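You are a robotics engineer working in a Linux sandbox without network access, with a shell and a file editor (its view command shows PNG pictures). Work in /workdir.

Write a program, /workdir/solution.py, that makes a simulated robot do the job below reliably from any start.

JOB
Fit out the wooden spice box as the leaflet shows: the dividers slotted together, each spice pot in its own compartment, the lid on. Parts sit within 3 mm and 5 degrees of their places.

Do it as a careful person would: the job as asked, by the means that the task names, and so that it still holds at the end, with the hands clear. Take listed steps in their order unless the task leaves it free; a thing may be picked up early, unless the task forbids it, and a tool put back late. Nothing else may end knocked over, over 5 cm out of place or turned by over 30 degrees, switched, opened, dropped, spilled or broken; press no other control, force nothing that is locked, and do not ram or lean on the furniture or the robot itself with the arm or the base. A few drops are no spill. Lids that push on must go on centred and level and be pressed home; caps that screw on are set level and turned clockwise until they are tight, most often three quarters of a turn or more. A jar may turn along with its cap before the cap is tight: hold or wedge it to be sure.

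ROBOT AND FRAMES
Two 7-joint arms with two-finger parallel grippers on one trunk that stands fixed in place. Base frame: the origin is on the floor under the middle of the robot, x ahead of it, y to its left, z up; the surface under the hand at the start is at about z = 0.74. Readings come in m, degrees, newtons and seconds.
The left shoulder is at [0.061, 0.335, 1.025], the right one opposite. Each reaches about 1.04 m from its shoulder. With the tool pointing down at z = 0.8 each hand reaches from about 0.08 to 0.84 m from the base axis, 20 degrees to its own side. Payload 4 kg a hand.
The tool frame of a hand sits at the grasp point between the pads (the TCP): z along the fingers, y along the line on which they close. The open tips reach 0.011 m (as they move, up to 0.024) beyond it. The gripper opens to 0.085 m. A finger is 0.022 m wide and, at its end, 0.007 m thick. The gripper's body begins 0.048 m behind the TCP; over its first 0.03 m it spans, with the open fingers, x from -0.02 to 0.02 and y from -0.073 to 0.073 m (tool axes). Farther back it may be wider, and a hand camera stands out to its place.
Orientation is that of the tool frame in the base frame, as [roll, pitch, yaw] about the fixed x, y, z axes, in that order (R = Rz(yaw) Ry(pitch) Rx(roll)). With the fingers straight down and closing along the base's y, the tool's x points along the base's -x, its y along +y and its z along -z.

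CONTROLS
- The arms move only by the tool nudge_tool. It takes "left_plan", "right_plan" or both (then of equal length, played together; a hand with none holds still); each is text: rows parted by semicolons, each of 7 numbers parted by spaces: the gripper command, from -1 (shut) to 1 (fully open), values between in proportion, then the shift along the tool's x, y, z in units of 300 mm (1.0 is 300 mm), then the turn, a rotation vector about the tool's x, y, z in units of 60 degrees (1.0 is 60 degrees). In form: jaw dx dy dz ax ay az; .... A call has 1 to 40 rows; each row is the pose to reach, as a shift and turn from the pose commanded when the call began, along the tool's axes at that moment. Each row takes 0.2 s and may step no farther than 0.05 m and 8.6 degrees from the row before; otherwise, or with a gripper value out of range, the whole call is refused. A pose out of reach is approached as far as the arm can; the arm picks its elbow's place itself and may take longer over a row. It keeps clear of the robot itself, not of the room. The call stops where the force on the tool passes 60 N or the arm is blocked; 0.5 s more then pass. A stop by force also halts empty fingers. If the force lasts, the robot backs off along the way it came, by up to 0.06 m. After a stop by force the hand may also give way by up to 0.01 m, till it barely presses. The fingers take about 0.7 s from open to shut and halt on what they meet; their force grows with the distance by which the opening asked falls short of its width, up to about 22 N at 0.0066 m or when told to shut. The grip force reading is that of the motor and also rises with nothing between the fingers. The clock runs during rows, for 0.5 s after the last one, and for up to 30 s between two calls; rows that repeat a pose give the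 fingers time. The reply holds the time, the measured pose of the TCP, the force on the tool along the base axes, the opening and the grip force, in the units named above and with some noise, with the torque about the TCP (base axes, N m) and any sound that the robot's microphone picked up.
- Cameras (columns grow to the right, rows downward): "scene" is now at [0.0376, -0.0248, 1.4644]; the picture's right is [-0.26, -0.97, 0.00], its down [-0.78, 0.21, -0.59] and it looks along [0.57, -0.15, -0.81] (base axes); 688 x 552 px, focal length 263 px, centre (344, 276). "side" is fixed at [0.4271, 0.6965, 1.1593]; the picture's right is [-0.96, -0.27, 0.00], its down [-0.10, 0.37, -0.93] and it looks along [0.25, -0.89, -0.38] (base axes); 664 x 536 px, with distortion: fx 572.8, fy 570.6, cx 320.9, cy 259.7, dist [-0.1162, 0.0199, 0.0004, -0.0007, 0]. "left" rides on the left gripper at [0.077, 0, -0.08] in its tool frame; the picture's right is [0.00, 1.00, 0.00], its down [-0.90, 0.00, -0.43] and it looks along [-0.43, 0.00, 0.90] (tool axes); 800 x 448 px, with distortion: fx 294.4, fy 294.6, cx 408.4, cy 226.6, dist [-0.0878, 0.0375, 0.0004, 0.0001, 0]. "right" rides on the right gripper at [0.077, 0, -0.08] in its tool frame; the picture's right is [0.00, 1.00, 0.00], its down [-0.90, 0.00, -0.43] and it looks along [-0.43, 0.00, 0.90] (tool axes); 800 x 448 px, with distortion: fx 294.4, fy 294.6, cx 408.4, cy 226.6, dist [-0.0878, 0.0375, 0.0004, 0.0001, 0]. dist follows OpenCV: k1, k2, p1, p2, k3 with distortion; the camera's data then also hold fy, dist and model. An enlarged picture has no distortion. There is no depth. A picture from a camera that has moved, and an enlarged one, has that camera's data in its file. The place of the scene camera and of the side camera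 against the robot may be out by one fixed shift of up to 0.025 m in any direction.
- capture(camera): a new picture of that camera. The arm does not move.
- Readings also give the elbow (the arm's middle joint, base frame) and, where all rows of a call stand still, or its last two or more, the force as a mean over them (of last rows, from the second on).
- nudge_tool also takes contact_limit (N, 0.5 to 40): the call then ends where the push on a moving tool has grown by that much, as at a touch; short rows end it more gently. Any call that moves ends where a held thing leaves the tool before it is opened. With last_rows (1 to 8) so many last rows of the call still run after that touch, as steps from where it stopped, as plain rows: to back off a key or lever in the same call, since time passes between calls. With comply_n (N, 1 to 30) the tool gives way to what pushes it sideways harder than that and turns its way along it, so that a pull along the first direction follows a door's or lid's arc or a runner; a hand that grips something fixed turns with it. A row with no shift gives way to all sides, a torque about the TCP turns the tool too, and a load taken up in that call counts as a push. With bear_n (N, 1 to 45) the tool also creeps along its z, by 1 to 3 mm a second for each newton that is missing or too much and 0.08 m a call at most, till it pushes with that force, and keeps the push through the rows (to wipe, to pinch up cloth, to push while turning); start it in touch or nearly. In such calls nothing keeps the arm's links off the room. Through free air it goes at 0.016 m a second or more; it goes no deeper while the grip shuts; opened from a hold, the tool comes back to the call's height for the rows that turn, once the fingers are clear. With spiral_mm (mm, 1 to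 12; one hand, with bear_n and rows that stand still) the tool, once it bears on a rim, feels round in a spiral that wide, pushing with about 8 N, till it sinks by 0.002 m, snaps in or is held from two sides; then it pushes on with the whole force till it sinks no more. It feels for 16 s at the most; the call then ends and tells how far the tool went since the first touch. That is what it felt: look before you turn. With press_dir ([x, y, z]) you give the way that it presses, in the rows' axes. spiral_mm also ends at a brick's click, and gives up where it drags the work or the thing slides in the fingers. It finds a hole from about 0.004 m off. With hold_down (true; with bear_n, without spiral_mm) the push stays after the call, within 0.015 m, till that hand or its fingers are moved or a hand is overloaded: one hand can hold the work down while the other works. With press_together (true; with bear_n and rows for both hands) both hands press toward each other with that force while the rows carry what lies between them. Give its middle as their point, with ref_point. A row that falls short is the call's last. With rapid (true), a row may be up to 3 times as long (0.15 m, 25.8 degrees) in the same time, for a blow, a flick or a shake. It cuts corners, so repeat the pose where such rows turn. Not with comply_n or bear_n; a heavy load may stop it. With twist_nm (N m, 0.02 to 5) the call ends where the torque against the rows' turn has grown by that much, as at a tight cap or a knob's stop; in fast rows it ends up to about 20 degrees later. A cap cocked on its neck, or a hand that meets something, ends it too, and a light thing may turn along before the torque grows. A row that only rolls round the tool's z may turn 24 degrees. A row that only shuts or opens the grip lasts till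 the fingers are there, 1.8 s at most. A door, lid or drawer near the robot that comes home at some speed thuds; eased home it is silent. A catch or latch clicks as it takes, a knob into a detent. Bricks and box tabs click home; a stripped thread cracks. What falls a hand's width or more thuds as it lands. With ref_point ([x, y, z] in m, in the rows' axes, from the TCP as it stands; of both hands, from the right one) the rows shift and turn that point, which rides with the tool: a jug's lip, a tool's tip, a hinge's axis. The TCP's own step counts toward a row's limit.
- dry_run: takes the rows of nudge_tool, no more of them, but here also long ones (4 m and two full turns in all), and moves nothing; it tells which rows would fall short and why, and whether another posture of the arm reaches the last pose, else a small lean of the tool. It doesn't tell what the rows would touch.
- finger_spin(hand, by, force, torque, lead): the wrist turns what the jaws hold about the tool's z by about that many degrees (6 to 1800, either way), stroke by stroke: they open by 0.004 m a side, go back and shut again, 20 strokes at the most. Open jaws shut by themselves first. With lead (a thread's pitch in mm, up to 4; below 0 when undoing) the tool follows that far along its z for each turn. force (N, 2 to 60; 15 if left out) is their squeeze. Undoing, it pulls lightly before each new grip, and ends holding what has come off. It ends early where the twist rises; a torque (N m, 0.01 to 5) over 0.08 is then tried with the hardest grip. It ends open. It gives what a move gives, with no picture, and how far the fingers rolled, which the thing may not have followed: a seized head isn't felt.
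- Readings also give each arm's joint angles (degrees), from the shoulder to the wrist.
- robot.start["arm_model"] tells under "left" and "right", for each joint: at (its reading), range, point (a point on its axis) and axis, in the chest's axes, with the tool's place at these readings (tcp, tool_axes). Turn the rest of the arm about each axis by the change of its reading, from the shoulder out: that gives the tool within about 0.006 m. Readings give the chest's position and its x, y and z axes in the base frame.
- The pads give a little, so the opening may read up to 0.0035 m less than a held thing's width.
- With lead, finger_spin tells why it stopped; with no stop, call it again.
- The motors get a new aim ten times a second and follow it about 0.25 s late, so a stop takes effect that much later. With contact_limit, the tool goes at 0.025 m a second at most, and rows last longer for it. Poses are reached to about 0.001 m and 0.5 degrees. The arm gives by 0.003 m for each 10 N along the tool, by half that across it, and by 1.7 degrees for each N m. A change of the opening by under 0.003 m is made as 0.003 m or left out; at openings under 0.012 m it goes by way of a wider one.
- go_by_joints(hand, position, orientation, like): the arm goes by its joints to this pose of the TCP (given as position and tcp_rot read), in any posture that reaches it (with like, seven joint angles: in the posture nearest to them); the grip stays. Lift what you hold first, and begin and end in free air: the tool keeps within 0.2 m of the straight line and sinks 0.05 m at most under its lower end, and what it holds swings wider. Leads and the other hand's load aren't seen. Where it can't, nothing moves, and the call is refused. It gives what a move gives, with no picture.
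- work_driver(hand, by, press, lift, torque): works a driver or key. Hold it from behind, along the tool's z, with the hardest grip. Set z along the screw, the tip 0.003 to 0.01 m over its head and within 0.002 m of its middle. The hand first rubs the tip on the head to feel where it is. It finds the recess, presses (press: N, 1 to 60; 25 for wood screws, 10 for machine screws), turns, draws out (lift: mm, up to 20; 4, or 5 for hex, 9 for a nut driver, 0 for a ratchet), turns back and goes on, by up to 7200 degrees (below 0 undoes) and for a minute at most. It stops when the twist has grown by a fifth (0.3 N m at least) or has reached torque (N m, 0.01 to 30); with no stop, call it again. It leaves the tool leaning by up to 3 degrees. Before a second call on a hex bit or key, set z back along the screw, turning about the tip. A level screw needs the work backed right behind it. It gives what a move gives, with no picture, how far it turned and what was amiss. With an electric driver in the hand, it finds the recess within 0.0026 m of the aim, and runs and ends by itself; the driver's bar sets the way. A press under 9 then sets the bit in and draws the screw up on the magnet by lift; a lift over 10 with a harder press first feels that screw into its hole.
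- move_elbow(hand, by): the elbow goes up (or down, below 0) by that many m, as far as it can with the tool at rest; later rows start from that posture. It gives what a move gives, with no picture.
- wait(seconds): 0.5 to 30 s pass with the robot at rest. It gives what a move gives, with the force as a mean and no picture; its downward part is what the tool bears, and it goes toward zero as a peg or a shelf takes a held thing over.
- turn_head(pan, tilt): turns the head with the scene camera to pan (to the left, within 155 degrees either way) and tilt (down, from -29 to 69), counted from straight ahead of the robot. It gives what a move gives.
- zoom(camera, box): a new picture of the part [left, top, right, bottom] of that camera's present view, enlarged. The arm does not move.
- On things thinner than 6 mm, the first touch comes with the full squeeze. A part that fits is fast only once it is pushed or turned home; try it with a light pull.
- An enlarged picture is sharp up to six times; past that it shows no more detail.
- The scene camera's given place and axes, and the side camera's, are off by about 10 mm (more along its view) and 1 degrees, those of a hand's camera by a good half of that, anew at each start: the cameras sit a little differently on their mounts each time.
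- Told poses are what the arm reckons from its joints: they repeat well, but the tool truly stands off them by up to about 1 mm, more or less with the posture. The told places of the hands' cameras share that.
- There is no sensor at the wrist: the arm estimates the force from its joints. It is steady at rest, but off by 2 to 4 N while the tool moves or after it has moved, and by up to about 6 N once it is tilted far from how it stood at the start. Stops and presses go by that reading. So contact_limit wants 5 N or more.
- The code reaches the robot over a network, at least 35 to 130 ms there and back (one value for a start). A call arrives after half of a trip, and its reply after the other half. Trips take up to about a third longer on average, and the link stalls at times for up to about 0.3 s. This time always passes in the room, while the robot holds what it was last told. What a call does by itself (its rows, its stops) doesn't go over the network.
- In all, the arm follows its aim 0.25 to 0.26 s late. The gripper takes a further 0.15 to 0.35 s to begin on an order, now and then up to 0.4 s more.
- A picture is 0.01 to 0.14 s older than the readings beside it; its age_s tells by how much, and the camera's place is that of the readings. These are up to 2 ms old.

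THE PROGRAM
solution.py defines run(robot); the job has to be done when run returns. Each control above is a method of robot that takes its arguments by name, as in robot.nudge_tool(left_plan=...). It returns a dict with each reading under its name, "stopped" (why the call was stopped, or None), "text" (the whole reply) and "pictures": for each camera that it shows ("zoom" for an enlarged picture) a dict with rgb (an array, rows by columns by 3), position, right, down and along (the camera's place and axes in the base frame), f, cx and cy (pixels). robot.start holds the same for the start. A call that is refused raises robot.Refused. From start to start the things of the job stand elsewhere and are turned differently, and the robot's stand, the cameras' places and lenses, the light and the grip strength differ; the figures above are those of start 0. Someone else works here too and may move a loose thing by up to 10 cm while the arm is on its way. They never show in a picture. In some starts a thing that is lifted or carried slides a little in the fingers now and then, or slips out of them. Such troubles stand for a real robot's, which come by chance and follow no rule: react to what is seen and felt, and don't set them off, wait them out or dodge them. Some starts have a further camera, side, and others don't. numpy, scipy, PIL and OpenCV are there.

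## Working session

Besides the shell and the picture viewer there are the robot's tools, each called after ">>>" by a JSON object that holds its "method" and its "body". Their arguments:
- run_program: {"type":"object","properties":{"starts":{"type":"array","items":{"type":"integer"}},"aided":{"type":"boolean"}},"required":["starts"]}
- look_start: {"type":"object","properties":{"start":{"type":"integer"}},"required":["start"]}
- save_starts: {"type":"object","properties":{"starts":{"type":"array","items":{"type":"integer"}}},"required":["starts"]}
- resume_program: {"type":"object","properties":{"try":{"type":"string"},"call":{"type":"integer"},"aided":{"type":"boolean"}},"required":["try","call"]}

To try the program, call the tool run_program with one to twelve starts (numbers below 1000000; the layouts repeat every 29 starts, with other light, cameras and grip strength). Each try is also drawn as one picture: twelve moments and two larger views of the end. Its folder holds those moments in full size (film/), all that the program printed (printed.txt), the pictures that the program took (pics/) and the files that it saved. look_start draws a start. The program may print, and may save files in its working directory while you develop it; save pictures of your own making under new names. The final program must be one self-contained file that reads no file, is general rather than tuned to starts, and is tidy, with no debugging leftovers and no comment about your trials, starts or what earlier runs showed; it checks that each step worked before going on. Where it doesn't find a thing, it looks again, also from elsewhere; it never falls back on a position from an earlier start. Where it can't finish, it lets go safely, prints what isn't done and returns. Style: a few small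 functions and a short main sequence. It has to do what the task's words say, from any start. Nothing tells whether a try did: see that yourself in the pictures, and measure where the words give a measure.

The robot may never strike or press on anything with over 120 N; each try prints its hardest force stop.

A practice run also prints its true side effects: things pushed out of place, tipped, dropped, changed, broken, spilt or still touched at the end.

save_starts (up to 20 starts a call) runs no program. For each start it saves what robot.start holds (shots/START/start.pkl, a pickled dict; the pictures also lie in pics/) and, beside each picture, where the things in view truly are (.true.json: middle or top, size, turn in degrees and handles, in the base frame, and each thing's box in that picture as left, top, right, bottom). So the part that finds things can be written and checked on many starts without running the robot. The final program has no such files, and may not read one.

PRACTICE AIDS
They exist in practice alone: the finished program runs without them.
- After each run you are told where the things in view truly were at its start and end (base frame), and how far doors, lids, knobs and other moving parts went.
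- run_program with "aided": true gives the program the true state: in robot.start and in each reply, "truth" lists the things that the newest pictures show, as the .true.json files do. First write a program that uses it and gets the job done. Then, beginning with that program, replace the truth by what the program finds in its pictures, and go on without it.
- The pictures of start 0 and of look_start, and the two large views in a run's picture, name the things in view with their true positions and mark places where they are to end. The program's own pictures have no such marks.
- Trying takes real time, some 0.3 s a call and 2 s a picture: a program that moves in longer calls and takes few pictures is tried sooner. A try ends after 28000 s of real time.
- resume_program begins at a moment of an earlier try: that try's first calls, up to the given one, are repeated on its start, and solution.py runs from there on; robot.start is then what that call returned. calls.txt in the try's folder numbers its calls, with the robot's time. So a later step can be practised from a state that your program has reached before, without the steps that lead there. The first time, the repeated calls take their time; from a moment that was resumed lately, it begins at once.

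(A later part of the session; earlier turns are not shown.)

View /workdir/runs/002_start1/pics/000_scene.png

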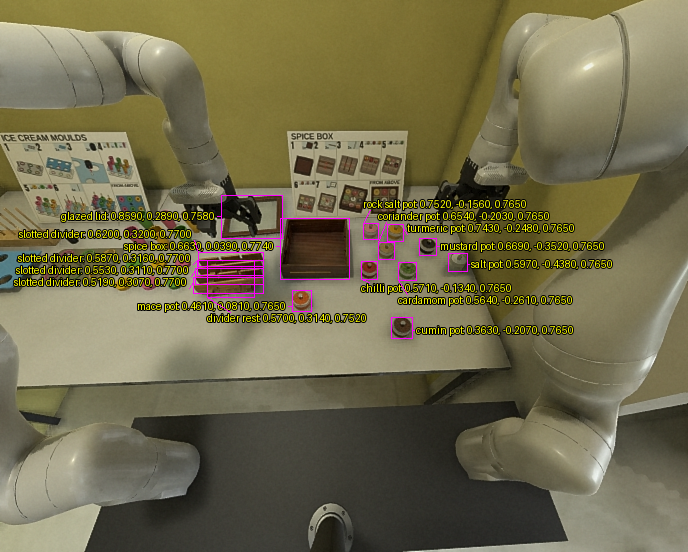

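```bash
cd /workdir; cat > summ.py <<'E'
import json,pickle,glob
for s in range(29):
    th={}
    T=[]
    for f in glob.glob(f'shots/{s}/pics/*.true.json'):
        for t in json.load(open(f))['things']:
            k=(t['name'],tuple(t['centre']))
            th[k]=t
    st=pickle.load(open(f'shots/{s}/start.pkl','rb'))
    print('---',s,st['left_position'],st['right_position'],st['head pan, tilt'],st['chest position'],len(th))
    o=''
    for k,t in sorted(th.items()):
        if 'pot' in t['name']:
            o+=f" {t['name'][:-4]}({t['centre'][0]:.2f},{t['centre'][1]:.2f})"
        else: print('   ',t['name'],t['centre'],t['size'],t['yaw'],t['tilt'],t['foot_top_z'])
    print('   ',o, set(tuple(t['size']) for t in th.values() if 'pot' in t['name']))
E
python3 summ.py
```

```text
--- 0 [0.4458, 0.1106, 1.0416] [0.4368, -0.3224, 1.0736] [-14.8, 53.9] [-0.0002, 0.0, 1.0247] 16
    divider rest [0.57, 0.192, 0.752] [0.14, 0.136, 0.024] -89.0 0 [0.74, 0.764]
    glazed lid [0.865, 0.191, 0.758] [0.216, 0.216, 0.036] -97.0 0 [0.74, 0.776]
    slotted divider [0.519, 0.191, 0.77] [0.199, 0.006, 0.038] -89.0 180 [0.751, 0.789]
    slotted divider [0.553, 0.192, 0.77] [0.199, 0.006, 0.038] -89.0 0 [0.751, 0.789]
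    slotted divider [0.587, 0.192, 0.77] [0.199, 0.006, 0.038] -89.0 180 [0.751, 0.789]
    slotted divider [0.621, 0.193, 0.77] [0.199, 0.006, 0.038] -89.0 0 [0.751, 0.789]
    spice box [0.702, -0.076, 0.774] [0.216, 0.216, 0.068] -87.0 0 [0.74, 0.808]
     cardamom(0.72,-0.41) chilli(0.80,-0.31) coriander(0.46,-0.44) cumin(0.49,-0.04) mace(0.58,-0.48) mustard(0.66,-0.24) rock salt(0.48,-0.16) salt(0.62,-0.34) turmeric(0.67,-0.50) {(0.053, 0.053, 0.051)}
--- 1 [0.4998, 0.2132, 1.0134] [0.5122, -0.319, 1.0355] [-2.7, 54.3] [0.0, -0.0001, 1.0247] 16
    divider rest [0.57, 0.314, 0.752] [0.14, 0.136, 0.024] -83.0 0 [0.74, 0.764]
    glazed lid [0.859, 0.289, 0.758] [0.216, 0.216, 0.036] -85.0 0 [0.74, 0.776]
    slotted divider [0.519, 0.307, 0.77] [0.199, 0.006, 0.038] -83.0 180 [0.751, 0.789]
    slotted divider [0.553, 0.311, 0.77] [0.199, 0.006, 0.038] -83.0 0 [0.751, 0.789]
    slotted divider [0.587, 0.316, 0.77] [0.199, 0.006, 0.038] -83.0 180 [0.751, 0.789]
    slotted divider [0.62, 0.32, 0.77] [0.199, 0.006, 0.038] -83.0 0 [0.751, 0.789]
    spice box [0.663, 0.039, 0.774] [0.216, 0.216, 0.068] -91.0 0 [0.74, 0.808]
     cardamom(0.56,-0.26) chilli(0.57,-0.13) coriander(0.65,-0.20) cumin(0.36,-0.21) mace(0.46,0.08) mustard(0.67,-0.35) rock salt(0.75,-0.16) salt(0.60,-0.44) turmeric(0.74,-0.25) {(0.053, 0.053, 0.051)}
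--- 2 [0.4576, 0.0458, 0.9995] [0.4697, -0.2743, 1.0066] [-6.9, 52.0] [-0.0, 0.0002, 1.0247] 16
    divider rest [0.475, 0.164, 0.752] [0.14, 0.136, 0.024] -102.0 0 [0.74, 0.764]
    glazed lid [0.777, 0.191, 0.758] [0.216, 0.216, 0.036] -165.0 0 [0.74, 0.776]
    slotted divider [0.425, 0.174, 0.77] [0.199, 0.006, 0.038] -102.0 180 [0.751, 0.789]
    slotted divider [0.459, 0.167, 0.77] [0.199, 0.006, 0.038] -102.0 0 [0.751, 0.789]
    slotted divider [0.492, 0.16, 0.77] [0.199, 0.006, 0.038] -102.0 180 [0.751, 0.789]
    slotted divider [0.525, 0.153, 0.77] [0.199, 0.006, 0.038] -102.0 0 [0.751, 0.789]
    spice box [0.595, -0.077, 0.774] [0.216, 0.216, 0.068] -91.0 0 [0.74, 0.808]
     cardamom(0.71,-0.51) chilli(0.44,-0.31) coriander(0.66,-0.27) cumin(0.38,-0.20) mace(0.59,-0.38) mustard(0.69,-0.41) rock salt(0.75,0.00) salt(0.36,-0.42) turmeric(0.44,-0.52) {(0.053, 0.053, 0.051)}
--- 3 [0.4285, 0.1667, 1.075] [0.4923, -0.2302, 0.9949] [-5.0, 52.4] [-0.0, 0.0, 1.0249] 16
    divider rest [0.645, 0.326, 0.752] [0.14, 0.136, 0.024] -64.0 0 [0.74, 0.764]
    glazed lid [0.889, 0.313, 0.758] [0.216, 0.216, 0.036] 166.0 0 [0.74, 0.776]
    slotted divider [0.599, 0.303, 0.77] [0.199, 0.006, 0.038] -64.0 180 [0.751, 0.789]
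    slotted divider [0.63, 0.318, 0.77] [0.199, 0.006, 0.038] -64.0 0 [0.751, 0.789]
    slotted divider [0.66, 0.333, 0.77] [0.199, 0.006, 0.038] -64.0 180 [0.751, 0.789]
    slotted divider [0.691, 0.348, 0.77] [0.199, 0.006, 0.038] -64.0 0 [0.751, 0.789]
    spice box [0.64, 0.02, 0.774] [0.216, 0.216, 0.068] -90.0 0 [0.74, 0.808]
     cardamom(0.79,-0.41) chilli(0.73,-0.25) coriander(0.55,-0.21) cumin(0.43,-0.24) mace(0.45,-0.04) mustard(0.71,-0.14) rock salt(0.80,-0.03) salt(0.56,-0.36) turmeric(0.33,-0.16) {(0.053, 0.053, 0.051)}
--- 4 [0.4502, 0.0925, 1.0981] [0.4731, -0.2685, 1.0085] [-4.2, 53.0] [-0.0, -0.0001, 1.0248] 16
    divider rest [0.623, 0.255, 0.752] [0.14, 0.136, 0.024] -83.0 0 [0.74, 0.764]
    glazed lid [0.866, 0.216, 0.758] [0.216, 0.216, 0.036] -87.0 0 [0.74, 0.776]
    slotted divider [0.573, 0.249, 0.77] [0.199, 0.006, 0.038] -83.0 180 [0.751, 0.789]
    slotted divider [0.606, 0.253, 0.77] [0.199, 0.006, 0.038] -83.0 0 [0.751, 0.789]
    slotted divider [0.64, 0.257, 0.77] [0.199, 0.006, 0.038] -83.0 180 [0.751, 0.789]
    slotted divider [0.674, 0.262, 0.77] [0.199, 0.006, 0.038] -83.0 0 [0.751, 0.789]
    spice box [0.532, -0.001, 0.774] [0.216, 0.216, 0.068] -92.0 0 [0.74, 0.808]
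     cardamom(0.76,-0.39) chilli(0.75,-0.17) coriander(0.75,-0.09) cumin(0.74,-0.28) mace(0.43,-0.41) mustard(0.65,-0.19) rock salt(0.63,-0.44) salt(0.45,-0.29) turmeric(0.60,-0.28) {(0.053, 0.053, 0.051)}
--- 5 [0.4412, 0.1305, 1.0996] [0.4683, -0.2757, 1.0293] [-3.8, 52.2] [0.0001, -0.0001, 1.0249] 16
    divider rest [0.538, 0.262, 0.752] [0.14, 0.136, 0.024] -66.0 0 [0.74, 0.764]
    glazed lid [0.836, 0.268, 0.758] [0.216, 0.216, 0.036] -95.0 0 [0.74, 0.776]
    slotted divider [0.491, 0.241, 0.77] [0.199, 0.006, 0.038] -66.0 180 [0.751, 0.789]
    slotted divider [0.523, 0.255, 0.77] [0.199, 0.006, 0.038] -66.0 0 [0.751, 0.789]
    slotted divider [0.554, 0.268, 0.77] [0.199, 0.006, 0.038] -66.0 180 [0.751, 0.789]
    slotted divider [0.585, 0.282, 0.77] [0.199, 0.006, 0.038] -66.0 0 [0.751, 0.789]
    spice box [0.637, 0.006, 0.774] [0.216, 0.216, 0.068] -89.0 0 [0.74, 0.808]
     cardamom(0.81,-0.36) chilli(0.71,-0.17) coriander(0.45,-0.14) cumin(0.64,-0.20) mace(0.69,-0.28) mustard(0.79,-0.06) rock salt(0.42,-0.03) salt(0.52,-0.30) turmeric(0.62,-0.39) {(0.053, 0.053, 0.051)}
--- 6 [0.4383, 0.1391, 1.0795] [0.4062, -0.216, 1.0899] [-6.5, 54.2] [0.0001, -0.0002, 1.0248] 16
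    divider rest [0.506, 0.255, 0.752] [0.14, 0.136, 0.024] -120.0 0 [0.74, 0.764]
    glazed lid [0.768, 0.245, 0.758] [0.216, 0.216, 0.036] -120.0 0 [0.74, 0.776]
    slotted divider [0.462, 0.281, 0.77] [0.199, 0.006, 0.038] -120.0 180 [0.751, 0.789]
    slotted divider [0.492, 0.264, 0.77] [0.199, 0.006, 0.038] -120.0 0 [0.751, 0.789]
    slotted divider [0.521, 0.247, 0.77] [0.199, 0.006, 0.038] -120.0 180 [0.751, 0.789]
    slotted divider [0.55, 0.229, 0.77] [0.199, 0.006, 0.038] -120.0 0 [0.751, 0.789]
    spice box [0.59, -0.03, 0.774] [0.216, 0.216, 0.068] -90.0 0 [0.74, 0.808]
     cardamom(0.57,-0.42) chilli(0.67,-0.27) coriander(0.42,-0.01) cumin(0.75,-0.10) mace(0.41,-0.21) mustard(0.54,-0.21) rock salt(0.74,-0.01) salt(0.38,-0.12) turmeric(0.43,-0.33) {(0.053, 0.053, 0.051)}
--- 7 [0.5086, 0.1903, 1.0244] [0.4866, -0.2412, 1.0079] [-4.2, 50.8] [-0.0002, -0.0, 1.0247] 16
    divider rest [0.534, 0.26, 0.752] [0.14, 0.136, 0.024] -73.0 0 [0.74, 0.764]
    glazed lid [0.803, 0.314, 0.758] [0.216, 0.216, 0.036] 6.0 0 [0.74, 0.776]
    slotted divider [0.485, 0.245, 0.77] [0.199, 0.006, 0.038] -73.0 180 [0.751, 0.789]
    slotted divider [0.518, 0.255, 0.77] [0.199, 0.006, 0.038] -73.0 0 [0.751, 0.789]
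    slotted divider [0.55, 0.265, 0.77] [0.199, 0.006, 0.038] -73.0 180 [0.751, 0.789]
    slotted divider [0.583, 0.275, 0.77] [0.199, 0.006, 0.038] -73.0 0 [0.751, 0.789]
    spice box [0.593, 0.02, 0.774] [0.216, 0.216, 0.068] -89.0 0 [0.74, 0.808]
     cardamom(0.59,-0.35) chilli(0.73,-0.14) coriander(0.38,-0.15) cumin(0.61,-0.22) mace(0.41,-0.04) mustard(0.69,-0.29) rock salt(0.38,-0.24) salt(0.36,-0.32) turmeric(0.49,-0.18) {(0.053, 0.053, 0.051)}
--- 8 [0.4503, 0.0933, 1.0934] [0.417, -0.1942, 1.0888] [0.5, 55.3] [0.0001, 0.0, 1.0248] 16
    divider rest [0.587, 0.32, 0.752] [0.14, 0.136, 0.024] -84.0 0 [0.74, 0.764]
    glazed lid [0.822, 0.306, 0.758] [0.216, 0.216, 0.036] -87.0 0 [0.74, 0.776]
    slotted divider [0.537, 0.315, 0.77] [0.199, 0.006, 0.038] -84.0 180 [0.751, 0.789]
    slotted divider [0.57, 0.318, 0.77] [0.199, 0.006, 0.038] -84.0 0 [0.751, 0.789]
    slotted divider [0.604, 0.322, 0.77] [0.199, 0.006, 0.038] -84.0 180 [0.751, 0.789]
    slotted divider [0.638, 0.325, 0.77] [0.199, 0.006, 0.038] -84.0 0 [0.751, 0.789]
    spice box [0.656, 0.022, 0.774] [0.216, 0.216, 0.068] -92.0 0 [0.74, 0.808]
     cardamom(0.73,-0.33) chilli(0.92,-0.32) coriander(0.47,0.07) cumin(0.74,-0.16) mace(0.47,-0.23) mustard(0.63,-0.14) rock salt(0.75,-0.24) salt(0.63,-0.33) turmeric(0.41,-0.10) {(0.053, 0.053, 0.051)}
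--- 9 [0.4533, 0.0782, 1.077] [0.4657, -0.2797, 1.0624] [-1.0, 56.7] [-0.0002, 0.0002, 1.0247] 16
    divider rest [0.479, 0.307, 0.752] [0.14, 0.136, 0.024] -76.0 0 [0.74, 0.764]
    glazed lid [0.841, 0.298, 0.758] [0.216, 0.216, 0.036] -75.0 0 [0.74, 0.776]
    slotted divider [0.43, 0.295, 0.77] [0.199, 0.006, 0.038] -76.0 180 [0.751, 0.789]
    slotted divider [0.463, 0.303, 0.77] [0.199, 0.006, 0.038] -76.0 0 [0.751, 0.789]
    slotted divider [0.496, 0.311, 0.77] [0.199, 0.006, 0.038] -76.0 180 [0.751, 0.789]
    slotted divider [0.529, 0.319, 0.77] [0.199, 0.006, 0.038] -76.0 0 [0.751, 0.789]
    spice box [0.599, 0.016, 0.774] [0.216, 0.216, 0.068] -95.0 0 [0.74, 0.808]
     cardamom(0.64,-0.34) chilli(0.66,-0.43) coriander(0.36,-0.26) cumin(0.41,0.07) mace(0.37,-0.15) mustard(0.55,-0.19) rock salt(0.72,-0.16) salt(0.52,-0.43) turmeric(0.68,-0.25) {(0.053, 0.053, 0.051)}
--- 10 [0.4386, 0.1376, 1.0684] [0.5444, -0.3111, 0.9976] [-13.0, 49.3] [0.0001, 0.0, 1.0247] 16
    divider rest [0.545, 0.22, 0.752] [0.14, 0.136, 0.024] -99.0 0 [0.74, 0.764]
    glazed lid [0.767, 0.258, 0.758] [0.216, 0.216, 0.036] -88.0 0 [0.74, 0.776]
    slotted divider [0.495, 0.228, 0.77] [0.199, 0.006, 0.038] -99.0 180 [0.751, 0.789]
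    slotted divider [0.528, 0.222, 0.77] [0.199, 0.006, 0.038] -99.0 0 [0.751, 0.789]
    slotted divider [0.562, 0.217, 0.77] [0.199, 0.006, 0.038] -99.0 180 [0.751, 0.789]
    slotted divider [0.596, 0.212, 0.77] [0.199, 0.006, 0.038] -99.0 0 [0.751, 0.789]
    spice box [0.613, -0.019, 0.774] [0.216, 0.216, 0.068] -86.0 0 [0.74, 0.808]
     cardamom(0.77,-0.46) chilli(0.62,-0.34) coriander(0.54,-0.24) cumin(0.71,-0.31) mace(0.56,-0.45) mustard(0.44,-0.22) rock salt(0.41,-0.07) salt(0.68,-0.21) turmeric(0.30,-0.22) {(0.053, 0.053, 0.051)}
--- 11 [0.4498, 0.0938, 1.0516] [0.4773, -0.261, 0.9977] [-2.0, 54.5] [0.0001, -0.0, 1.0247] 16
    divider rest [0.542, 0.212, 0.752] [0.14, 0.136, 0.024] -71.0 0 [0.74, 0.764]
    glazed lid [0.84, 0.217, 0.758] [0.216, 0.216, 0.036] -91.0 0 [0.74, 0.776]
    slotted divider [0.493, 0.195, 0.77] [0.199, 0.006, 0.038] -71.0 180 [0.751, 0.789]
    slotted divider [0.526, 0.206, 0.77] [0.199, 0.006, 0.038] -71.0 0 [0.751, 0.789]
    slotted divider [0.558, 0.217, 0.77] [0.199, 0.006, 0.038] -71.0 180 [0.751, 0.789]
    slotted divider [0.59, 0.229, 0.77] [0.199, 0.006, 0.038] -71.0 0 [0.751, 0.789]
    spice box [0.696, -0.028, 0.774] [0.216, 0.216, 0.068] -95.0 0 [0.74, 0.808]
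     cardamom(0.78,-0.31) chilli(0.45,-0.40) coriander(0.54,-0.20) cumin(0.50,-0.10) mace(0.88,-0.39) mustard(0.42,-0.20) rock salt(0.75,-0.22) salt(0.64,-0.27) turmeric(0.63,-0.36) {(0.053, 0.053, 0.051)}
--- 12 [0.5117, 0.1824, 1.0283] [0.4877, -0.3467, 1.0756] [-1.3, 52.8] [-0.0, 0.0, 1.0248] 16
    divider rest [0.505, 0.23, 0.752] [0.14, 0.136, 0.024] -113.0 0 [0.74, 0.764]
    glazed lid [0.881, 0.261, 0.758] [0.216, 0.216, 0.036] 20.0 0 [0.74, 0.776]
    slotted divider [0.458, 0.251, 0.77] [0.199, 0.006, 0.038] -113.0 180 [0.751, 0.789]
    slotted divider [0.489, 0.237, 0.77] [0.199, 0.006, 0.038] -113.0 0 [0.751, 0.789]
    slotted divider [0.52, 0.224, 0.77] [0.199, 0.006, 0.038] -113.0 180 [0.751, 0.789]
    slotted divider [0.552, 0.21, 0.77] [0.199, 0.006, 0.038] -113.0 0 [0.751, 0.789]
    spice box [0.519, -0.028, 0.774] [0.216, 0.216, 0.068] 89.0 0 [0.74, 0.808]
     cardamom(0.58,-0.39) chilli(0.70,-0.37) coriander(0.56,-0.48) cumin(0.46,-0.37) mace(0.47,-0.28) mustard(0.61,-0.24) rock salt(0.77,-0.01) salt(0.74,-0.26) turmeric(0.78,-0.41) {(0.053, 0.053, 0.051)}
--- 13 [0.5243, 0.1433, 1.0164] [0.5262, -0.3538, 1.0275] [-5.5, 53.7] [-0.0002, -0.0, 1.0248] 16
    divider rest [0.477, 0.24, 0.752] [0.14, 0.136, 0.024] -113.0 0 [0.74, 0.764]
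    glazed lid [0.768, 0.242, 0.758] [0.216, 0.216, 0.036] -67.0 0 [0.74, 0.776]
    slotted divider [0.43, 0.259, 0.77] [0.199, 0.006, 0.038] -113.0 180 [0.751, 0.789]
    slotted divider [0.461, 0.246, 0.77] [0.199, 0.006, 0.038] -113.0 0 [0.751, 0.789]
    slotted divider [0.493, 0.233, 0.77] [0.199, 0.006, 0.038] -113.0 180 [0.751, 0.789]
    slotted divider [0.524, 0.22, 0.77] [0.199, 0.006, 0.038] -113.0 0 [0.751, 0.789]
    spice box [0.608, -0.033, 0.774] [0.216, 0.216, 0.068] -91.0 0 [0.74, 0.808]
     cardamom(0.76,-0.43) chilli(0.68,-0.20) coriander(0.36,-0.14) cumin(0.33,-0.28) mace(0.55,-0.34) mustard(0.50,-0.22) rock salt(0.42,0.00) salt(0.46,-0.48) turmeric(0.65,-0.33) {(0.053, 0.053, 0.051)}
--- 14 [0.5116, 0.1843, 1.0414] [0.4881, -0.2397, 1.0731] [1.4, 53.4] [-0.0, 0.0001, 1.0248] 16
    divider rest [0.503, 0.295, 0.752] [0.14, 0.136, 0.024] -57.0 0 [0.74, 0.764]
    glazed lid [0.807, 0.339, 0.758] [0.216, 0.216, 0.036] -88.0 0 [0.74, 0.776]
    slotted divider [0.46, 0.267, 0.77] [0.199, 0.006, 0.038] -57.0 180 [0.751, 0.789]
    slotted divider [0.489, 0.286, 0.77] [0.199, 0.006, 0.038] -57.0 0 [0.751, 0.789]
    slotted divider [0.517, 0.304, 0.77] [0.199, 0.006, 0.038] -57.0 180 [0.751, 0.789]
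    slotted divider [0.545, 0.323, 0.77] [0.199, 0.006, 0.038] -57.0 0 [0.751, 0.789]
    spice box [0.662, 0.044, 0.774] [0.216, 0.216, 0.068] -90.0 0 [0.74, 0.808]
     cardamom(0.59,-0.28) chilli(0.71,-0.26) coriander(0.40,0.01) cumin(0.44,-0.26) mace(0.54,-0.37) mustard(0.43,-0.17) rock salt(0.75,-0.14) salt(0.63,-0.38) turmeric(0.78,-0.41) {(0.053, 0.053, 0.051)}
--- 15 [0.5182, 0.1644, 1.0001] [0.5125, -0.316, 0.9949] [-4.6, 53.3] [0.0001, 0.0002, 1.0249] 16
    divider rest [0.525, 0.302, 0.752] [0.14, 0.136, 0.024] -67.0 0 [0.74, 0.764]
    glazed lid [0.883, 0.317, 0.758] [0.216, 0.216, 0.036] 180.0 0 [0.74, 0.776]
    slotted divider [0.478, 0.283, 0.77] [0.199, 0.006, 0.038] -67.0 180 [0.751, 0.789]
    slotted divider [0.509, 0.296, 0.77] [0.199, 0.006, 0.038] -67.0 0 [0.751, 0.789]
    slotted divider [0.541, 0.309, 0.77] [0.199, 0.006, 0.038] -67.0 180 [0.751, 0.789]
    slotted divider [0.572, 0.322, 0.77] [0.199, 0.006, 0.038] -67.0 0 [0.751, 0.789]
    spice box [0.67, 0.023, 0.774] [0.216, 0.216, 0.068] -96.0 0 [0.74, 0.808]
     cardamom(0.62,-0.16) chilli(0.65,-0.39) coriander(0.47,-0.14) cumin(0.48,0.03) mace(0.37,-0.18) mustard(0.50,-0.41) rock salt(0.75,-0.37) salt(0.60,-0.26) turmeric(0.77,-0.15) {(0.053, 0.053, 0.051)}
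--- 16 [0.4456, 0.1141, 1.0626] [0.4807, -0.2539, 1.0645] [-1.8, 51.2] [0.0001, 0.0, 1.025] 16
    divider rest [0.455, 0.216, 0.752] [0.14, 0.136, 0.024] -103.0 0 [0.74, 0.764]
    glazed lid [0.771, 0.26, 0.758] [0.216, 0.216, 0.036] -94.0 0 [0.74, 0.776]
    slotted divider [0.406, 0.227, 0.77] [0.199, 0.006, 0.038] -103.0 180 [0.751, 0.789]
    slotted divider [0.439, 0.22, 0.77] [0.199, 0.006, 0.038] -103.0 0 [0.751, 0.789]
    slotted divider [0.472, 0.212, 0.77] [0.199, 0.006, 0.038] -103.0 180 [0.751, 0.789]
    slotted divider [0.505, 0.205, 0.77] [0.199, 0.006, 0.038] -103.0 0 [0.751, 0.789]
    spice box [0.59, -0.03, 0.774] [0.216, 0.216, 0.068] -90.0 0 [0.74, 0.808]
     cardamom(0.47,-0.47) chilli(0.31,-0.21) coriander(0.40,-0.28) cumin(0.67,-0.47) mace(0.41,-0.02) mustard(0.50,-0.19) rock salt(0.71,-0.19) salt(0.58,-0.28) turmeric(0.80,-0.39) {(0.053, 0.053, 0.051)}
--- 17 [0.449, 0.0973, 1.0522] [0.4457, -0.3094, 1.0805] [2.5, 54.2] [0.0001, -0.0003, 1.0248] 16
    divider rest [0.48, 0.274, 0.752] [0.14, 0.136, 0.024] -126.0 0 [0.74, 0.764]
    glazed lid [0.838, 0.298, 0.758] [0.216, 0.216, 0.036] -104.0 0 [0.74, 0.776]
    slotted divider [0.439, 0.305, 0.77] [0.199, 0.006, 0.038] -126.0 180 [0.751, 0.789]
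    slotted divider [0.466, 0.285, 0.77] [0.199, 0.006, 0.038] -126.0 0 [0.751, 0.789]
    slotted divider [0.493, 0.264, 0.77] [0.199, 0.006, 0.038] -126.0 180 [0.751, 0.789]
    slotted divider [0.521, 0.244, 0.77] [0.199, 0.006, 0.038] -126.0 0 [0.751, 0.789]
    spice box [0.635, -0.021, 0.774] [0.216, 0.216, 0.068] -83.0 0 [0.74, 0.808]
     cardamom(0.73,-0.27) chilli(0.71,-0.42) coriander(0.53,-0.21) cumin(0.40,-0.03) mace(0.37,-0.21) mustard(0.80,0.05) rock salt(0.61,-0.21) salt(0.51,-0.39) turmeric(0.63,-0.35) {(0.053, 0.053, 0.051)}
--- 18 [0.4444, 0.1179, 1.0811] [0.4412, -0.3172, 1.0513] [-3.9, 51.2] [-0.0002, 0.0, 1.0249] 16
    divider rest [0.499, 0.193, 0.752] [0.14, 0.136, 0.024] -89.0 0 [0.74, 0.764]
    glazed lid [0.783, 0.204, 0.758] [0.216, 0.216, 0.036] -105.0 0 [0.74, 0.776]
    slotted divider [0.448, 0.192, 0.77] [0.199, 0.006, 0.038] -89.0 180 [0.751, 0.789]
    slotted divider [0.482, 0.192, 0.77] [0.199, 0.006, 0.038] -89.0 0 [0.751, 0.789]
    slotted divider [0.516, 0.193, 0.77] [0.199, 0.006, 0.038] -89.0 180 [0.751, 0.789]
    slotted divider [0.55, 0.193, 0.77] [0.199, 0.006, 0.038] -89.0 0 [0.751, 0.789]
    spice box [0.532, -0.068, 0.774] [0.216, 0.216, 0.068] -96.0 0 [0.74, 0.808]
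     cardamom(0.65,-0.50) chilli(0.75,-0.35) coriander(0.70,-0.27) cumin(0.43,-0.25) mace(0.43,-0.39) mustard(0.71,-0.17) rock salt(0.71,-0.01) salt(0.57,-0.26) turmeric(0.63,-0.41) {(0.053, 0.053, 0.051)}
--- 19 [0.5215, 0.1526, 1.0226] [0.3938, -0.2383, 1.1051] [-6.2, 46.8] [0.0, 0.0, 1.0248] 16
    divider rest [0.574, 0.182, 0.752] [0.14, 0.136, 0.024] -81.0 0 [0.74, 0.764]
    glazed lid [0.813, 0.223, 0.758] [0.216, 0.216, 0.036] 76.0 0 [0.74, 0.776]
    slotted divider [0.524, 0.175, 0.77] [0.199, 0.006, 0.038] -81.0 180 [0.751, 0.789]
    slotted divider [0.557, 0.18, 0.77] [0.199, 0.006, 0.038] -81.0 0 [0.751, 0.789]
    slotted divider [0.591, 0.185, 0.77] [0.199, 0.006, 0.038] -81.0 180 [0.751, 0.789]
    slotted divider [0.624, 0.19, 0.77] [0.199, 0.006, 0.038] -81.0 0 [0.751, 0.789]
    spice box [0.538, -0.07, 0.774] [0.216, 0.216, 0.068] 81.0 0 [0.74, 0.808]
     cardamom(0.43,-0.44) chilli(0.70,-0.41) coriander(0.70,-0.49) cumin(0.55,-0.33) mace(0.56,-0.25) mustard(0.76,-0.23) rock salt(0.79,-0.00) salt(0.60,-0.44) turmeric(0.37,-0.21) {(0.053, 0.053, 0.051)}
--- 20 [0.5358, 0.0903, 0.9947] [0.4523, -0.3011, 1.0768] [-0.7, 56.4] [0.0001, 0.0001, 1.0247] 16
    divider rest [0.406, 0.203, 0.752] [0.14, 0.136, 0.024] -85.0 0 [0.74, 0.764]
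    glazed lid [0.768, 0.252, 0.758] [0.216, 0.216, 0.036] 23.0 0 [0.74, 0.776]
    slotted divider [0.355, 0.199, 0.77] [0.199, 0.006, 0.038] -85.0 180 [0.751, 0.789]
    slotted divider [0.389, 0.201, 0.77] [0.199, 0.006, 0.038] -85.0 0 [0.751, 0.789]
    slotted divider [0.423, 0.204, 0.77] [0.199, 0.006, 0.038] -85.0 180 [0.751, 0.789]
    slotted divider [0.457, 0.207, 0.77] [0.199, 0.006, 0.038] -85.0 0 [0.751, 0.789]
    spice box [0.589, -0.026, 0.774] [0.216, 0.216, 0.068] -90.0 0 [0.74, 0.808]
     cardamom(0.41,-0.40) chilli(0.40,-0.26) coriander(0.51,-0.18) cumin(0.69,-0.22) mace(0.36,0.04) mustard(0.49,-0.26) rock salt(0.71,-0.46) salt(0.60,-0.39) turmeric(0.67,-0.31) {(0.053, 0.053, 0.051)}
--- 21 [0.4458, 0.1144, 1.0809] [0.4696, -0.2748, 1.0714] [-1.8, 50.9] [-0.0, -0.0, 1.0248] 16
    divider rest [0.607, 0.248, 0.752] [0.14, 0.136, 0.024] -69.0 0 [0.74, 0.764]
    glazed lid [0.905, 0.262, 0.758] [0.216, 0.216, 0.036] 69.0 0 [0.74, 0.776]
    slotted divider [0.559, 0.23, 0.77] [0.199, 0.006, 0.038] -69.0 180 [0.751, 0.789]
    slotted divider [0.591, 0.242, 0.77] [0.199, 0.006, 0.038] -69.0 0 [0.751, 0.789]
    slotted divider [0.623, 0.254, 0.77] [0.199, 0.006, 0.038] -69.0 180 [0.751, 0.789]
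    slotted divider [0.654, 0.267, 0.77] [0.199, 0.006, 0.038] -69.0 0 [0.751, 0.789]
    spice box [0.69, -0.03, 0.774] [0.216, 0.216, 0.068] -90.0 0 [0.74, 0.808]
     cardamom(0.51,-0.25) chilli(0.65,-0.38) coriander(0.50,-0.00) cumin(0.50,-0.11) mace(0.74,-0.45) mustard(0.67,-0.30) rock salt(0.78,-0.30) salt(0.79,-0.22) turmeric(0.70,-0.20) {(0.053, 0.053, 0.051)}
--- 22 [0.4479, 0.1036, 1.0853] [0.4725, -0.2682, 1.0345] [-0.8, 51.7] [-0.0002, -0.0, 1.0247] 16
    divider rest [0.545, 0.289, 0.752] [0.14, 0.136, 0.024] -107.0 0 [0.74, 0.764]
    glazed lid [0.913, 0.31, 0.758] [0.216, 0.216, 0.036] -66.0 0 [0.74, 0.776]
    slotted divider [0.496, 0.304, 0.77] [0.199, 0.006, 0.038] -107.0 180 [0.751, 0.789]
    slotted divider [0.529, 0.294, 0.77] [0.199, 0.006, 0.038] -107.0 0 [0.751, 0.789]
    slotted divider [0.561, 0.284, 0.77] [0.199, 0.006, 0.038] -107.0 180 [0.751, 0.789]
    slotted divider [0.594, 0.274, 0.77] [0.199, 0.006, 0.038] -107.0 0 [0.751, 0.789]
    spice box [0.678, 0.014, 0.774] [0.216, 0.216, 0.068] -86.0 0 [0.74, 0.808]
     cardamom(0.69,-0.22) chilli(0.78,-0.26) coriander(0.59,-0.16) cumin(0.46,-0.10) mace(0.49,0.04) mustard(0.54,-0.30) rock salt(0.78,-0.17) salt(0.74,-0.43) turmeric(0.62,-0.33) {(0.053, 0.053, 0.051)}
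--- 23 [0.3748, 0.033, 1.0331] [0.5086, -0.4383, 1.0838] [-8.6, 50.9] [-0.0001, -0.0, 1.0248] 16
    divider rest [0.605, 0.178, 0.752] [0.14, 0.136, 0.024] -60.0 0 [0.74, 0.764]
    glazed lid [0.871, 0.21, 0.758] [0.216, 0.216, 0.036] -78.0 0 [0.74, 0.776]
    slotted divider [0.561, 0.153, 0.77] [0.199, 0.006, 0.038] -60.0 180 [0.751, 0.789]
    slotted divider [0.59, 0.17, 0.77] [0.199, 0.006, 0.038] -60.0 0 [0.751, 0.789]
    slotted divider [0.62, 0.187, 0.77] [0.199, 0.006, 0.038] -60.0 180 [0.751, 0.789]
    slotted divider [0.649, 0.204, 0.77] [0.199, 0.006, 0.038] -60.0 0 [0.751, 0.789]
    spice box [0.565, -0.086, 0.774] [0.216, 0.216, 0.068] 4.0 0 [0.74, 0.808]
     cardamom(0.74,-0.30) chilli(0.50,-0.47) coriander(0.73,-0.16) cumin(0.87,-0.47) mace(0.72,-0.38) mustard(0.48,-0.30) rock salt(0.75,-0.06) salt(0.61,-0.34) turmeric(0.75,-0.47) {(0.053, 0.053, 0.051)}
--- 24 [0.4525, 0.0805, 1.0259] [0.51, -0.3675, 1.0172] [-3.7, 53.8] [-0.0002, 0.0, 1.0248] 16
    divider rest [0.507, 0.237, 0.752] [0.14, 0.136, 0.024] -80.0 0 [0.74, 0.764]
    glazed lid [0.759, 0.25, 0.758] [0.216, 0.216, 0.036] 173.0 0 [0.74, 0.776]
    slotted divider [0.457, 0.228, 0.77] [0.199, 0.006, 0.038] -80.0 180 [0.751, 0.789]
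    slotted divider [0.49, 0.234, 0.77] [0.199, 0.006, 0.038] -80.0 0 [0.751, 0.789]
    slotted divider [0.524, 0.24, 0.77] [0.199, 0.006, 0.038] -80.0 180 [0.751, 0.789]
    slotted divider [0.557, 0.246, 0.77] [0.199, 0.006, 0.038] -80.0 0 [0.751, 0.789]
    spice box [0.593, -0.029, 0.774] [0.216, 0.216, 0.068] -84.0 0 [0.74, 0.808]
     cardamom(0.66,-0.46) chilli(0.74,-0.36) coriander(0.45,-0.21) cumin(0.35,-0.23) mace(0.70,-0.20) mustard(0.37,-0.06) rock salt(0.50,-0.33) salt(0.63,-0.35) turmeric(0.60,-0.23) {(0.053, 0.053, 0.051)}
--- 25 [0.4387, 0.1384, 1.0872] [0.4684, -0.2755, 1.0132] [0.1, 59.4] [-0.0001, -0.0001, 1.0248] 16
    divider rest [0.535, 0.307, 0.752] [0.14, 0.136, 0.024] -107.0 0 [0.74, 0.764]
    glazed lid [0.882, 0.302, 0.758] [0.216, 0.216, 0.036] 20.0 0 [0.74, 0.776]
    slotted divider [0.486, 0.322, 0.77] [0.199, 0.006, 0.038] -107.0 180 [0.751, 0.789]
    slotted divider [0.519, 0.312, 0.77] [0.199, 0.006, 0.038] -107.0 0 [0.751, 0.789]
    slotted divider [0.551, 0.302, 0.77] [0.199, 0.006, 0.038] -107.0 180 [0.751, 0.789]
    slotted divider [0.584, 0.293, 0.77] [0.199, 0.006, 0.038] -107.0 0 [0.751, 0.789]
    spice box [0.64, 0.02, 0.774] [0.216, 0.216, 0.068] -90.0 0 [0.74, 0.808]
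     cardamom(0.68,-0.34) chilli(0.71,-0.44) coriander(0.79,0.10) cumin(0.61,-0.19) mace(0.77,-0.34) mustard(0.41,0.01) rock salt(0.72,-0.14) salt(0.77,-0.25) turmeric(0.53,-0.29) {(0.053, 0.053, 0.051)}
--- 26 [0.4981, 0.2184, 1.036] [0.423, -0.1802, 1.0931] [-5.9, 50.7] [0.0, 0.0, 1.0249] 16
    divider rest [0.556, 0.277, 0.752] [0.14, 0.136, 0.024] -77.0 0 [0.74, 0.764]
    glazed lid [0.877, 0.282, 0.758] [0.216, 0.216, 0.036] 173.0 0 [0.74, 0.776]
    slotted divider [0.507, 0.265, 0.77] [0.199, 0.006, 0.038] -77.0 180 [0.751, 0.789]
    slotted divider [0.54, 0.273, 0.77] [0.199, 0.006, 0.038] -77.0 0 [0.751, 0.789]
    slotted divider [0.573, 0.28, 0.77] [0.199, 0.006, 0.038] -77.0 180 [0.751, 0.789]
    slotted divider [0.606, 0.288, 0.77] [0.199, 0.006, 0.038] -77.0 0 [0.751, 0.789]
    spice box [0.707, 0.035, 0.774] [0.216, 0.216, 0.068] 1.0 0 [0.74, 0.808]
     cardamom(0.70,-0.37) chilli(0.81,-0.24) coriander(0.77,-0.16) cumin(0.68,-0.22) mace(0.60,-0.31) mustard(0.51,0.08) rock salt(0.48,-0.27) salt(0.41,-0.12) turmeric(0.52,-0.08) {(0.053, 0.053, 0.051)}
--- 27 [0.5105, 0.185, 1.0124] [0.4851, -0.2454, 1.0343] [-0.4, 50.2] [-0.0, 0.0002, 1.0248] 16
    divider rest [0.459, 0.287, 0.752] [0.14, 0.136, 0.024] -103.0 0 [0.74, 0.764]
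    glazed lid [0.825, 0.327, 0.758] [0.216, 0.216, 0.036] -98.0 0 [0.74, 0.776]
    slotted divider [0.409, 0.299, 0.77] [0.199, 0.006, 0.038] -103.0 180 [0.751, 0.789]
    slotted divider [0.442, 0.291, 0.77] [0.199, 0.006, 0.038] -103.0 0 [0.751, 0.789]
    slotted divider [0.475, 0.283, 0.77] [0.199, 0.006, 0.038] -103.0 180 [0.751, 0.789]
    slotted divider [0.508, 0.275, 0.77] [0.199, 0.006, 0.038] -103.0 0 [0.751, 0.789]
    spice box [0.59, 0.02, 0.774] [0.216, 0.216, 0.068] -90.0 0 [0.74, 0.808]
     cardamom(0.65,-0.32) chilli(0.74,-0.11) coriander(0.40,-0.09) cumin(0.69,-0.43) mace(0.60,-0.42) mustard(0.56,-0.27) rock salt(0.70,-0.21) salt(0.40,-0.24) turmeric(0.53,-0.15) {(0.053, 0.053, 0.051)}
--- 28 [0.5722, 0.0755, 1.0381] [0.5297, -0.3362, 0.9989] [-4.6, 50.3] [0.0, -0.0001, 1.0248] 16
    divider rest [0.516, 0.267, 0.752] [0.14, 0.136, 0.024] -78.0 0 [0.74, 0.764]
    glazed lid [0.762, 0.25, 0.758] [0.216, 0.216, 0.036] 13.0 0 [0.74, 0.776]
    slotted divider [0.466, 0.256, 0.77] [0.199, 0.006, 0.038] -78.0 180 [0.751, 0.789]
    slotted divider [0.499, 0.263, 0.77] [0.199, 0.006, 0.038] -78.0 0 [0.751, 0.789]
    slotted divider [0.533, 0.271, 0.77] [0.199, 0.006, 0.038] -78.0 180 [0.751, 0.789]
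    slotted divider [0.566, 0.278, 0.77] [0.199, 0.006, 0.038] -78.0 0 [0.751, 0.789]
    spice box [0.607, -0.005, 0.774] [0.216, 0.216, 0.068] 91.0 0 [0.74, 0.808]
     cardamom(0.35,-0.19) chilli(0.81,-0.39) coriander(0.38,-0.08) cumin(0.72,-0.28) mace(0.51,-0.28) mustard(0.54,-0.19) rock salt(0.55,-0.45) salt(0.43,-0.39) turmeric(0.61,-0.27) {(0.053, 0.053, 0.051)}
```

```bash
cd /workdir; cat > solution.py <<'E'
def run(robot):
    print(robot.start['text'])
    r=robot.zoom(camera='scene',box=[265,110,390,210])
    print({k:v for k,v in r['pictures']['zoom'].items() if k!='rgb'}, r['pictures']['zoom']['rgb'].shape)
    print(r['text'])
    robot.zoom(camera='scene',box=[270,190,360,280])
    robot.zoom(camera='side',box=[40,90,260,300])
    robot.zoom(camera='side',box=[200,300,400,480])
    robot.zoom(camera='side',box=[170,200,370,360])
    robot.zoom(camera='side',box=[0,290,220,450])
    robot.zoom(camera='side',box=[350,240,470,340])
    r=robot.zoom(camera='left',box=[380,180,580,310])
    print({k:v for k,v in r['pictures']['zoom'].items() if k!='rgb'}, r['pictures']['zoom']['rgb'].shape)
    robot.zoom(camera='right',box=[340,340,560,448])
E
```

```text
(no output)
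```

>>> {"method": "run_program", "body": {"starts": [0], "aided": true}}

```text
start 0: the program ran to its end; ended at 1 s after 9 calls; force stops 0; side effects: none; picture: runs/004_start0/film.png
truly, at the start (base frame, m): spice box middle [0.702, -0.076, 0.774], turned -87.0 degrees; slotted divider middle [0.519, 0.191, 0.77], turned -89.0 degrees; slotted divider middle [0.553, 0.192, 0.77], turned -89.0 degrees; slotted divider middle [0.587, 0.192, 0.77], turned -89.0 degrees; slotted divider middle [0.621, 0.193, 0.77], turned -89.0 degrees; turmeric pot middle [0.671, -0.496, 0.765], turned -29.0 degrees; chilli pot middle [0.796, -0.31, 0.765], turned 17.0 degrees; coriander pot middle [0.459, -0.44, 0.765], turned -89.0 degrees; cardamom pot middle [0.723, -0.41, 0.765], turned 80.0 degrees; salt pot middle [0.622, -0.339, 0.765], turned -52.0 degrees; mustard pot middle [0.656, -0.244, 0.765], turned 29.0 degrees; cumin pot middle [0.49, -0.04, 0.765], turned -83.0 degrees; rock salt pot middle [0.477, -0.159, 0.765], turned 159.0 degrees; mace pot middle [0.583, -0.482, 0.765], turned 131.0 degrees; glazed lid middle [0.865, 0.191, 0.758], turned -97.0 degrees; divider rest middle [0.57, 0.192, 0.752], turned -89.0 degrees
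truly, at the end (base frame, m): spice box middle [0.702, -0.076, 0.774], turned -87.0 degrees; slotted divider middle [0.519, 0.191, 0.77], turned -89.0 degrees; slotted divider middle [0.553, 0.192, 0.77], turned -89.0 degrees; slotted divider middle [0.587, 0.192, 0.77], turned -89.0 degrees; slotted divider middle [0.621, 0.193, 0.77], turned -89.0 degrees; turmeric pot middle [0.671, -0.496, 0.765], turned -29.0 degrees; chilli pot middle [0.796, -0.31, 0.765], turned 17.0 degrees; coriander pot middle [0.459, -0.44, 0.765], turned -89.0 degrees; cardamom pot middle [0.723, -0.41, 0.765], turned 80.0 degrees; salt pot middle [0.622, -0.339, 0.765], turned -52.0 degrees; mustard pot middle [0.656, -0.244, 0.765], turned 29.0 degrees; cumin pot middle [0.49, -0.04, 0.765], turned -83.0 degrees; rock salt pot middle [0.477, -0.159, 0.765], turned 159.0 degrees; mace pot middle [0.583, -0.482, 0.765], turned 131.0 degrees; glazed lid middle [0.865, 0.191, 0.758], turned -97.0 degrees; divider rest middle [0.57, 0.192, 0.752], turned -89.0 degrees
time: 0.0
left_position: [0.4458, 0.1106, 1.0416]
left_tcp_rot: [-180.0, 0.0, 179.9]
left_wrist_force: [0.0, 0.0, 0.0]
left_torque: [0.0, 0.0, 0.0]
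left_width: 0.0851
left_grip_force: 0.0
left_joint angles: [8.0, 22.3, -31.8, 83.1, 11.8, 78.0, 139.7]
left_elbow: [0.2159, 0.3151, 1.4149]
right_position: [0.4368, -0.3224, 1.0736]
right_tcp_rot: [-180.0, 0.0, -179.9]
right_wrist_force: [0.0, 0.0, 0.0]
right_torque: [0.0, 0.0, 0.0]
right_width: 0.0851
right_grip_force: 0.1
right_joint angles: [-52.3, 34.6, -91.0, 89.7, 34.6, 90.8, 141.8]
right_elbow: [0.1941, -0.522, 1.375]
chest position: [-0.0002, 0.0, 1.0247]
chest axes: [[1.0, 0.0004, 0.0], [-0.0004, 1.0, 0.0], [0.0, 0.0, 1.0]]
head pan, tilt: [-14.8, 53.9]
{'position': array([ 0.0376, -0.0248,  1.4644]), 'right': array([-0.2562, -0.9666,  0.    ]), 'down': array([-0.7812,  0.2071, -0.5889]), 'along': array([ 0.5692, -0.1509, -0.8082]), 'f': 1447.1, 'cx': 434.8, 'cy': 914.5, 'age_s': 0.048} (552, 688, 3)
5.50 times; it has an f, cx and cy of its own
{'position': array([0.37  , 0.1102, 1.1226]), 'right': array([0.0027, 1.    , 0.0018]), 'down': array([ 0.9032, -0.0032,  0.4293]), 'along': array([ 4.293e-01,  4.000e-04, -9.032e-01]), 'f': 984.7, 'cx': 151.5, 'cy': 160.2, 'age_s': 0.043} (448, 800, 3)
```

```bash
cd /workdir; ls -R runs/004_start0; cat runs/004_start0/calls.txt
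```

```text
runs/004_start0:
calls.txt
film
film.png
pics
printed.txt
solution.py

runs/004_start0/film:
00_0s.png
01_0s.png
02_0s.png
03_0s.png
04_0s.png
05_0s.png
06_1s.png
07_1s.png
08_1s.png
09_1s.png
10_1s.png
11_1s.png

runs/004_start0/pics:
000_left.json
000_left.png
000_right.json
000_right.png
000_scene.json
000_scene.png
000_side.json
000_side.png
001_zoom.json
001_zoom.png
002_zoom.json
002_zoom.png
003_zoom.json
003_zoom.png
004_zoom.json
004_zoom.png
005_zoom.json
005_zoom.png
006_zoom.json
006_zoom.png
007_zoom.json
007_zoom.png
008_zoom.json
008_zoom.png
009_zoom.json
009_zoom.png
1 0.1 s zoom
2 0.2 s zoom
3 0.3 s zoom
4 0.4 s zoom
5 0.5 s zoom
6 0.6 s zoom
7 0.6 s zoom
8 0.7 s zoom
9 0.8 s zoom
```

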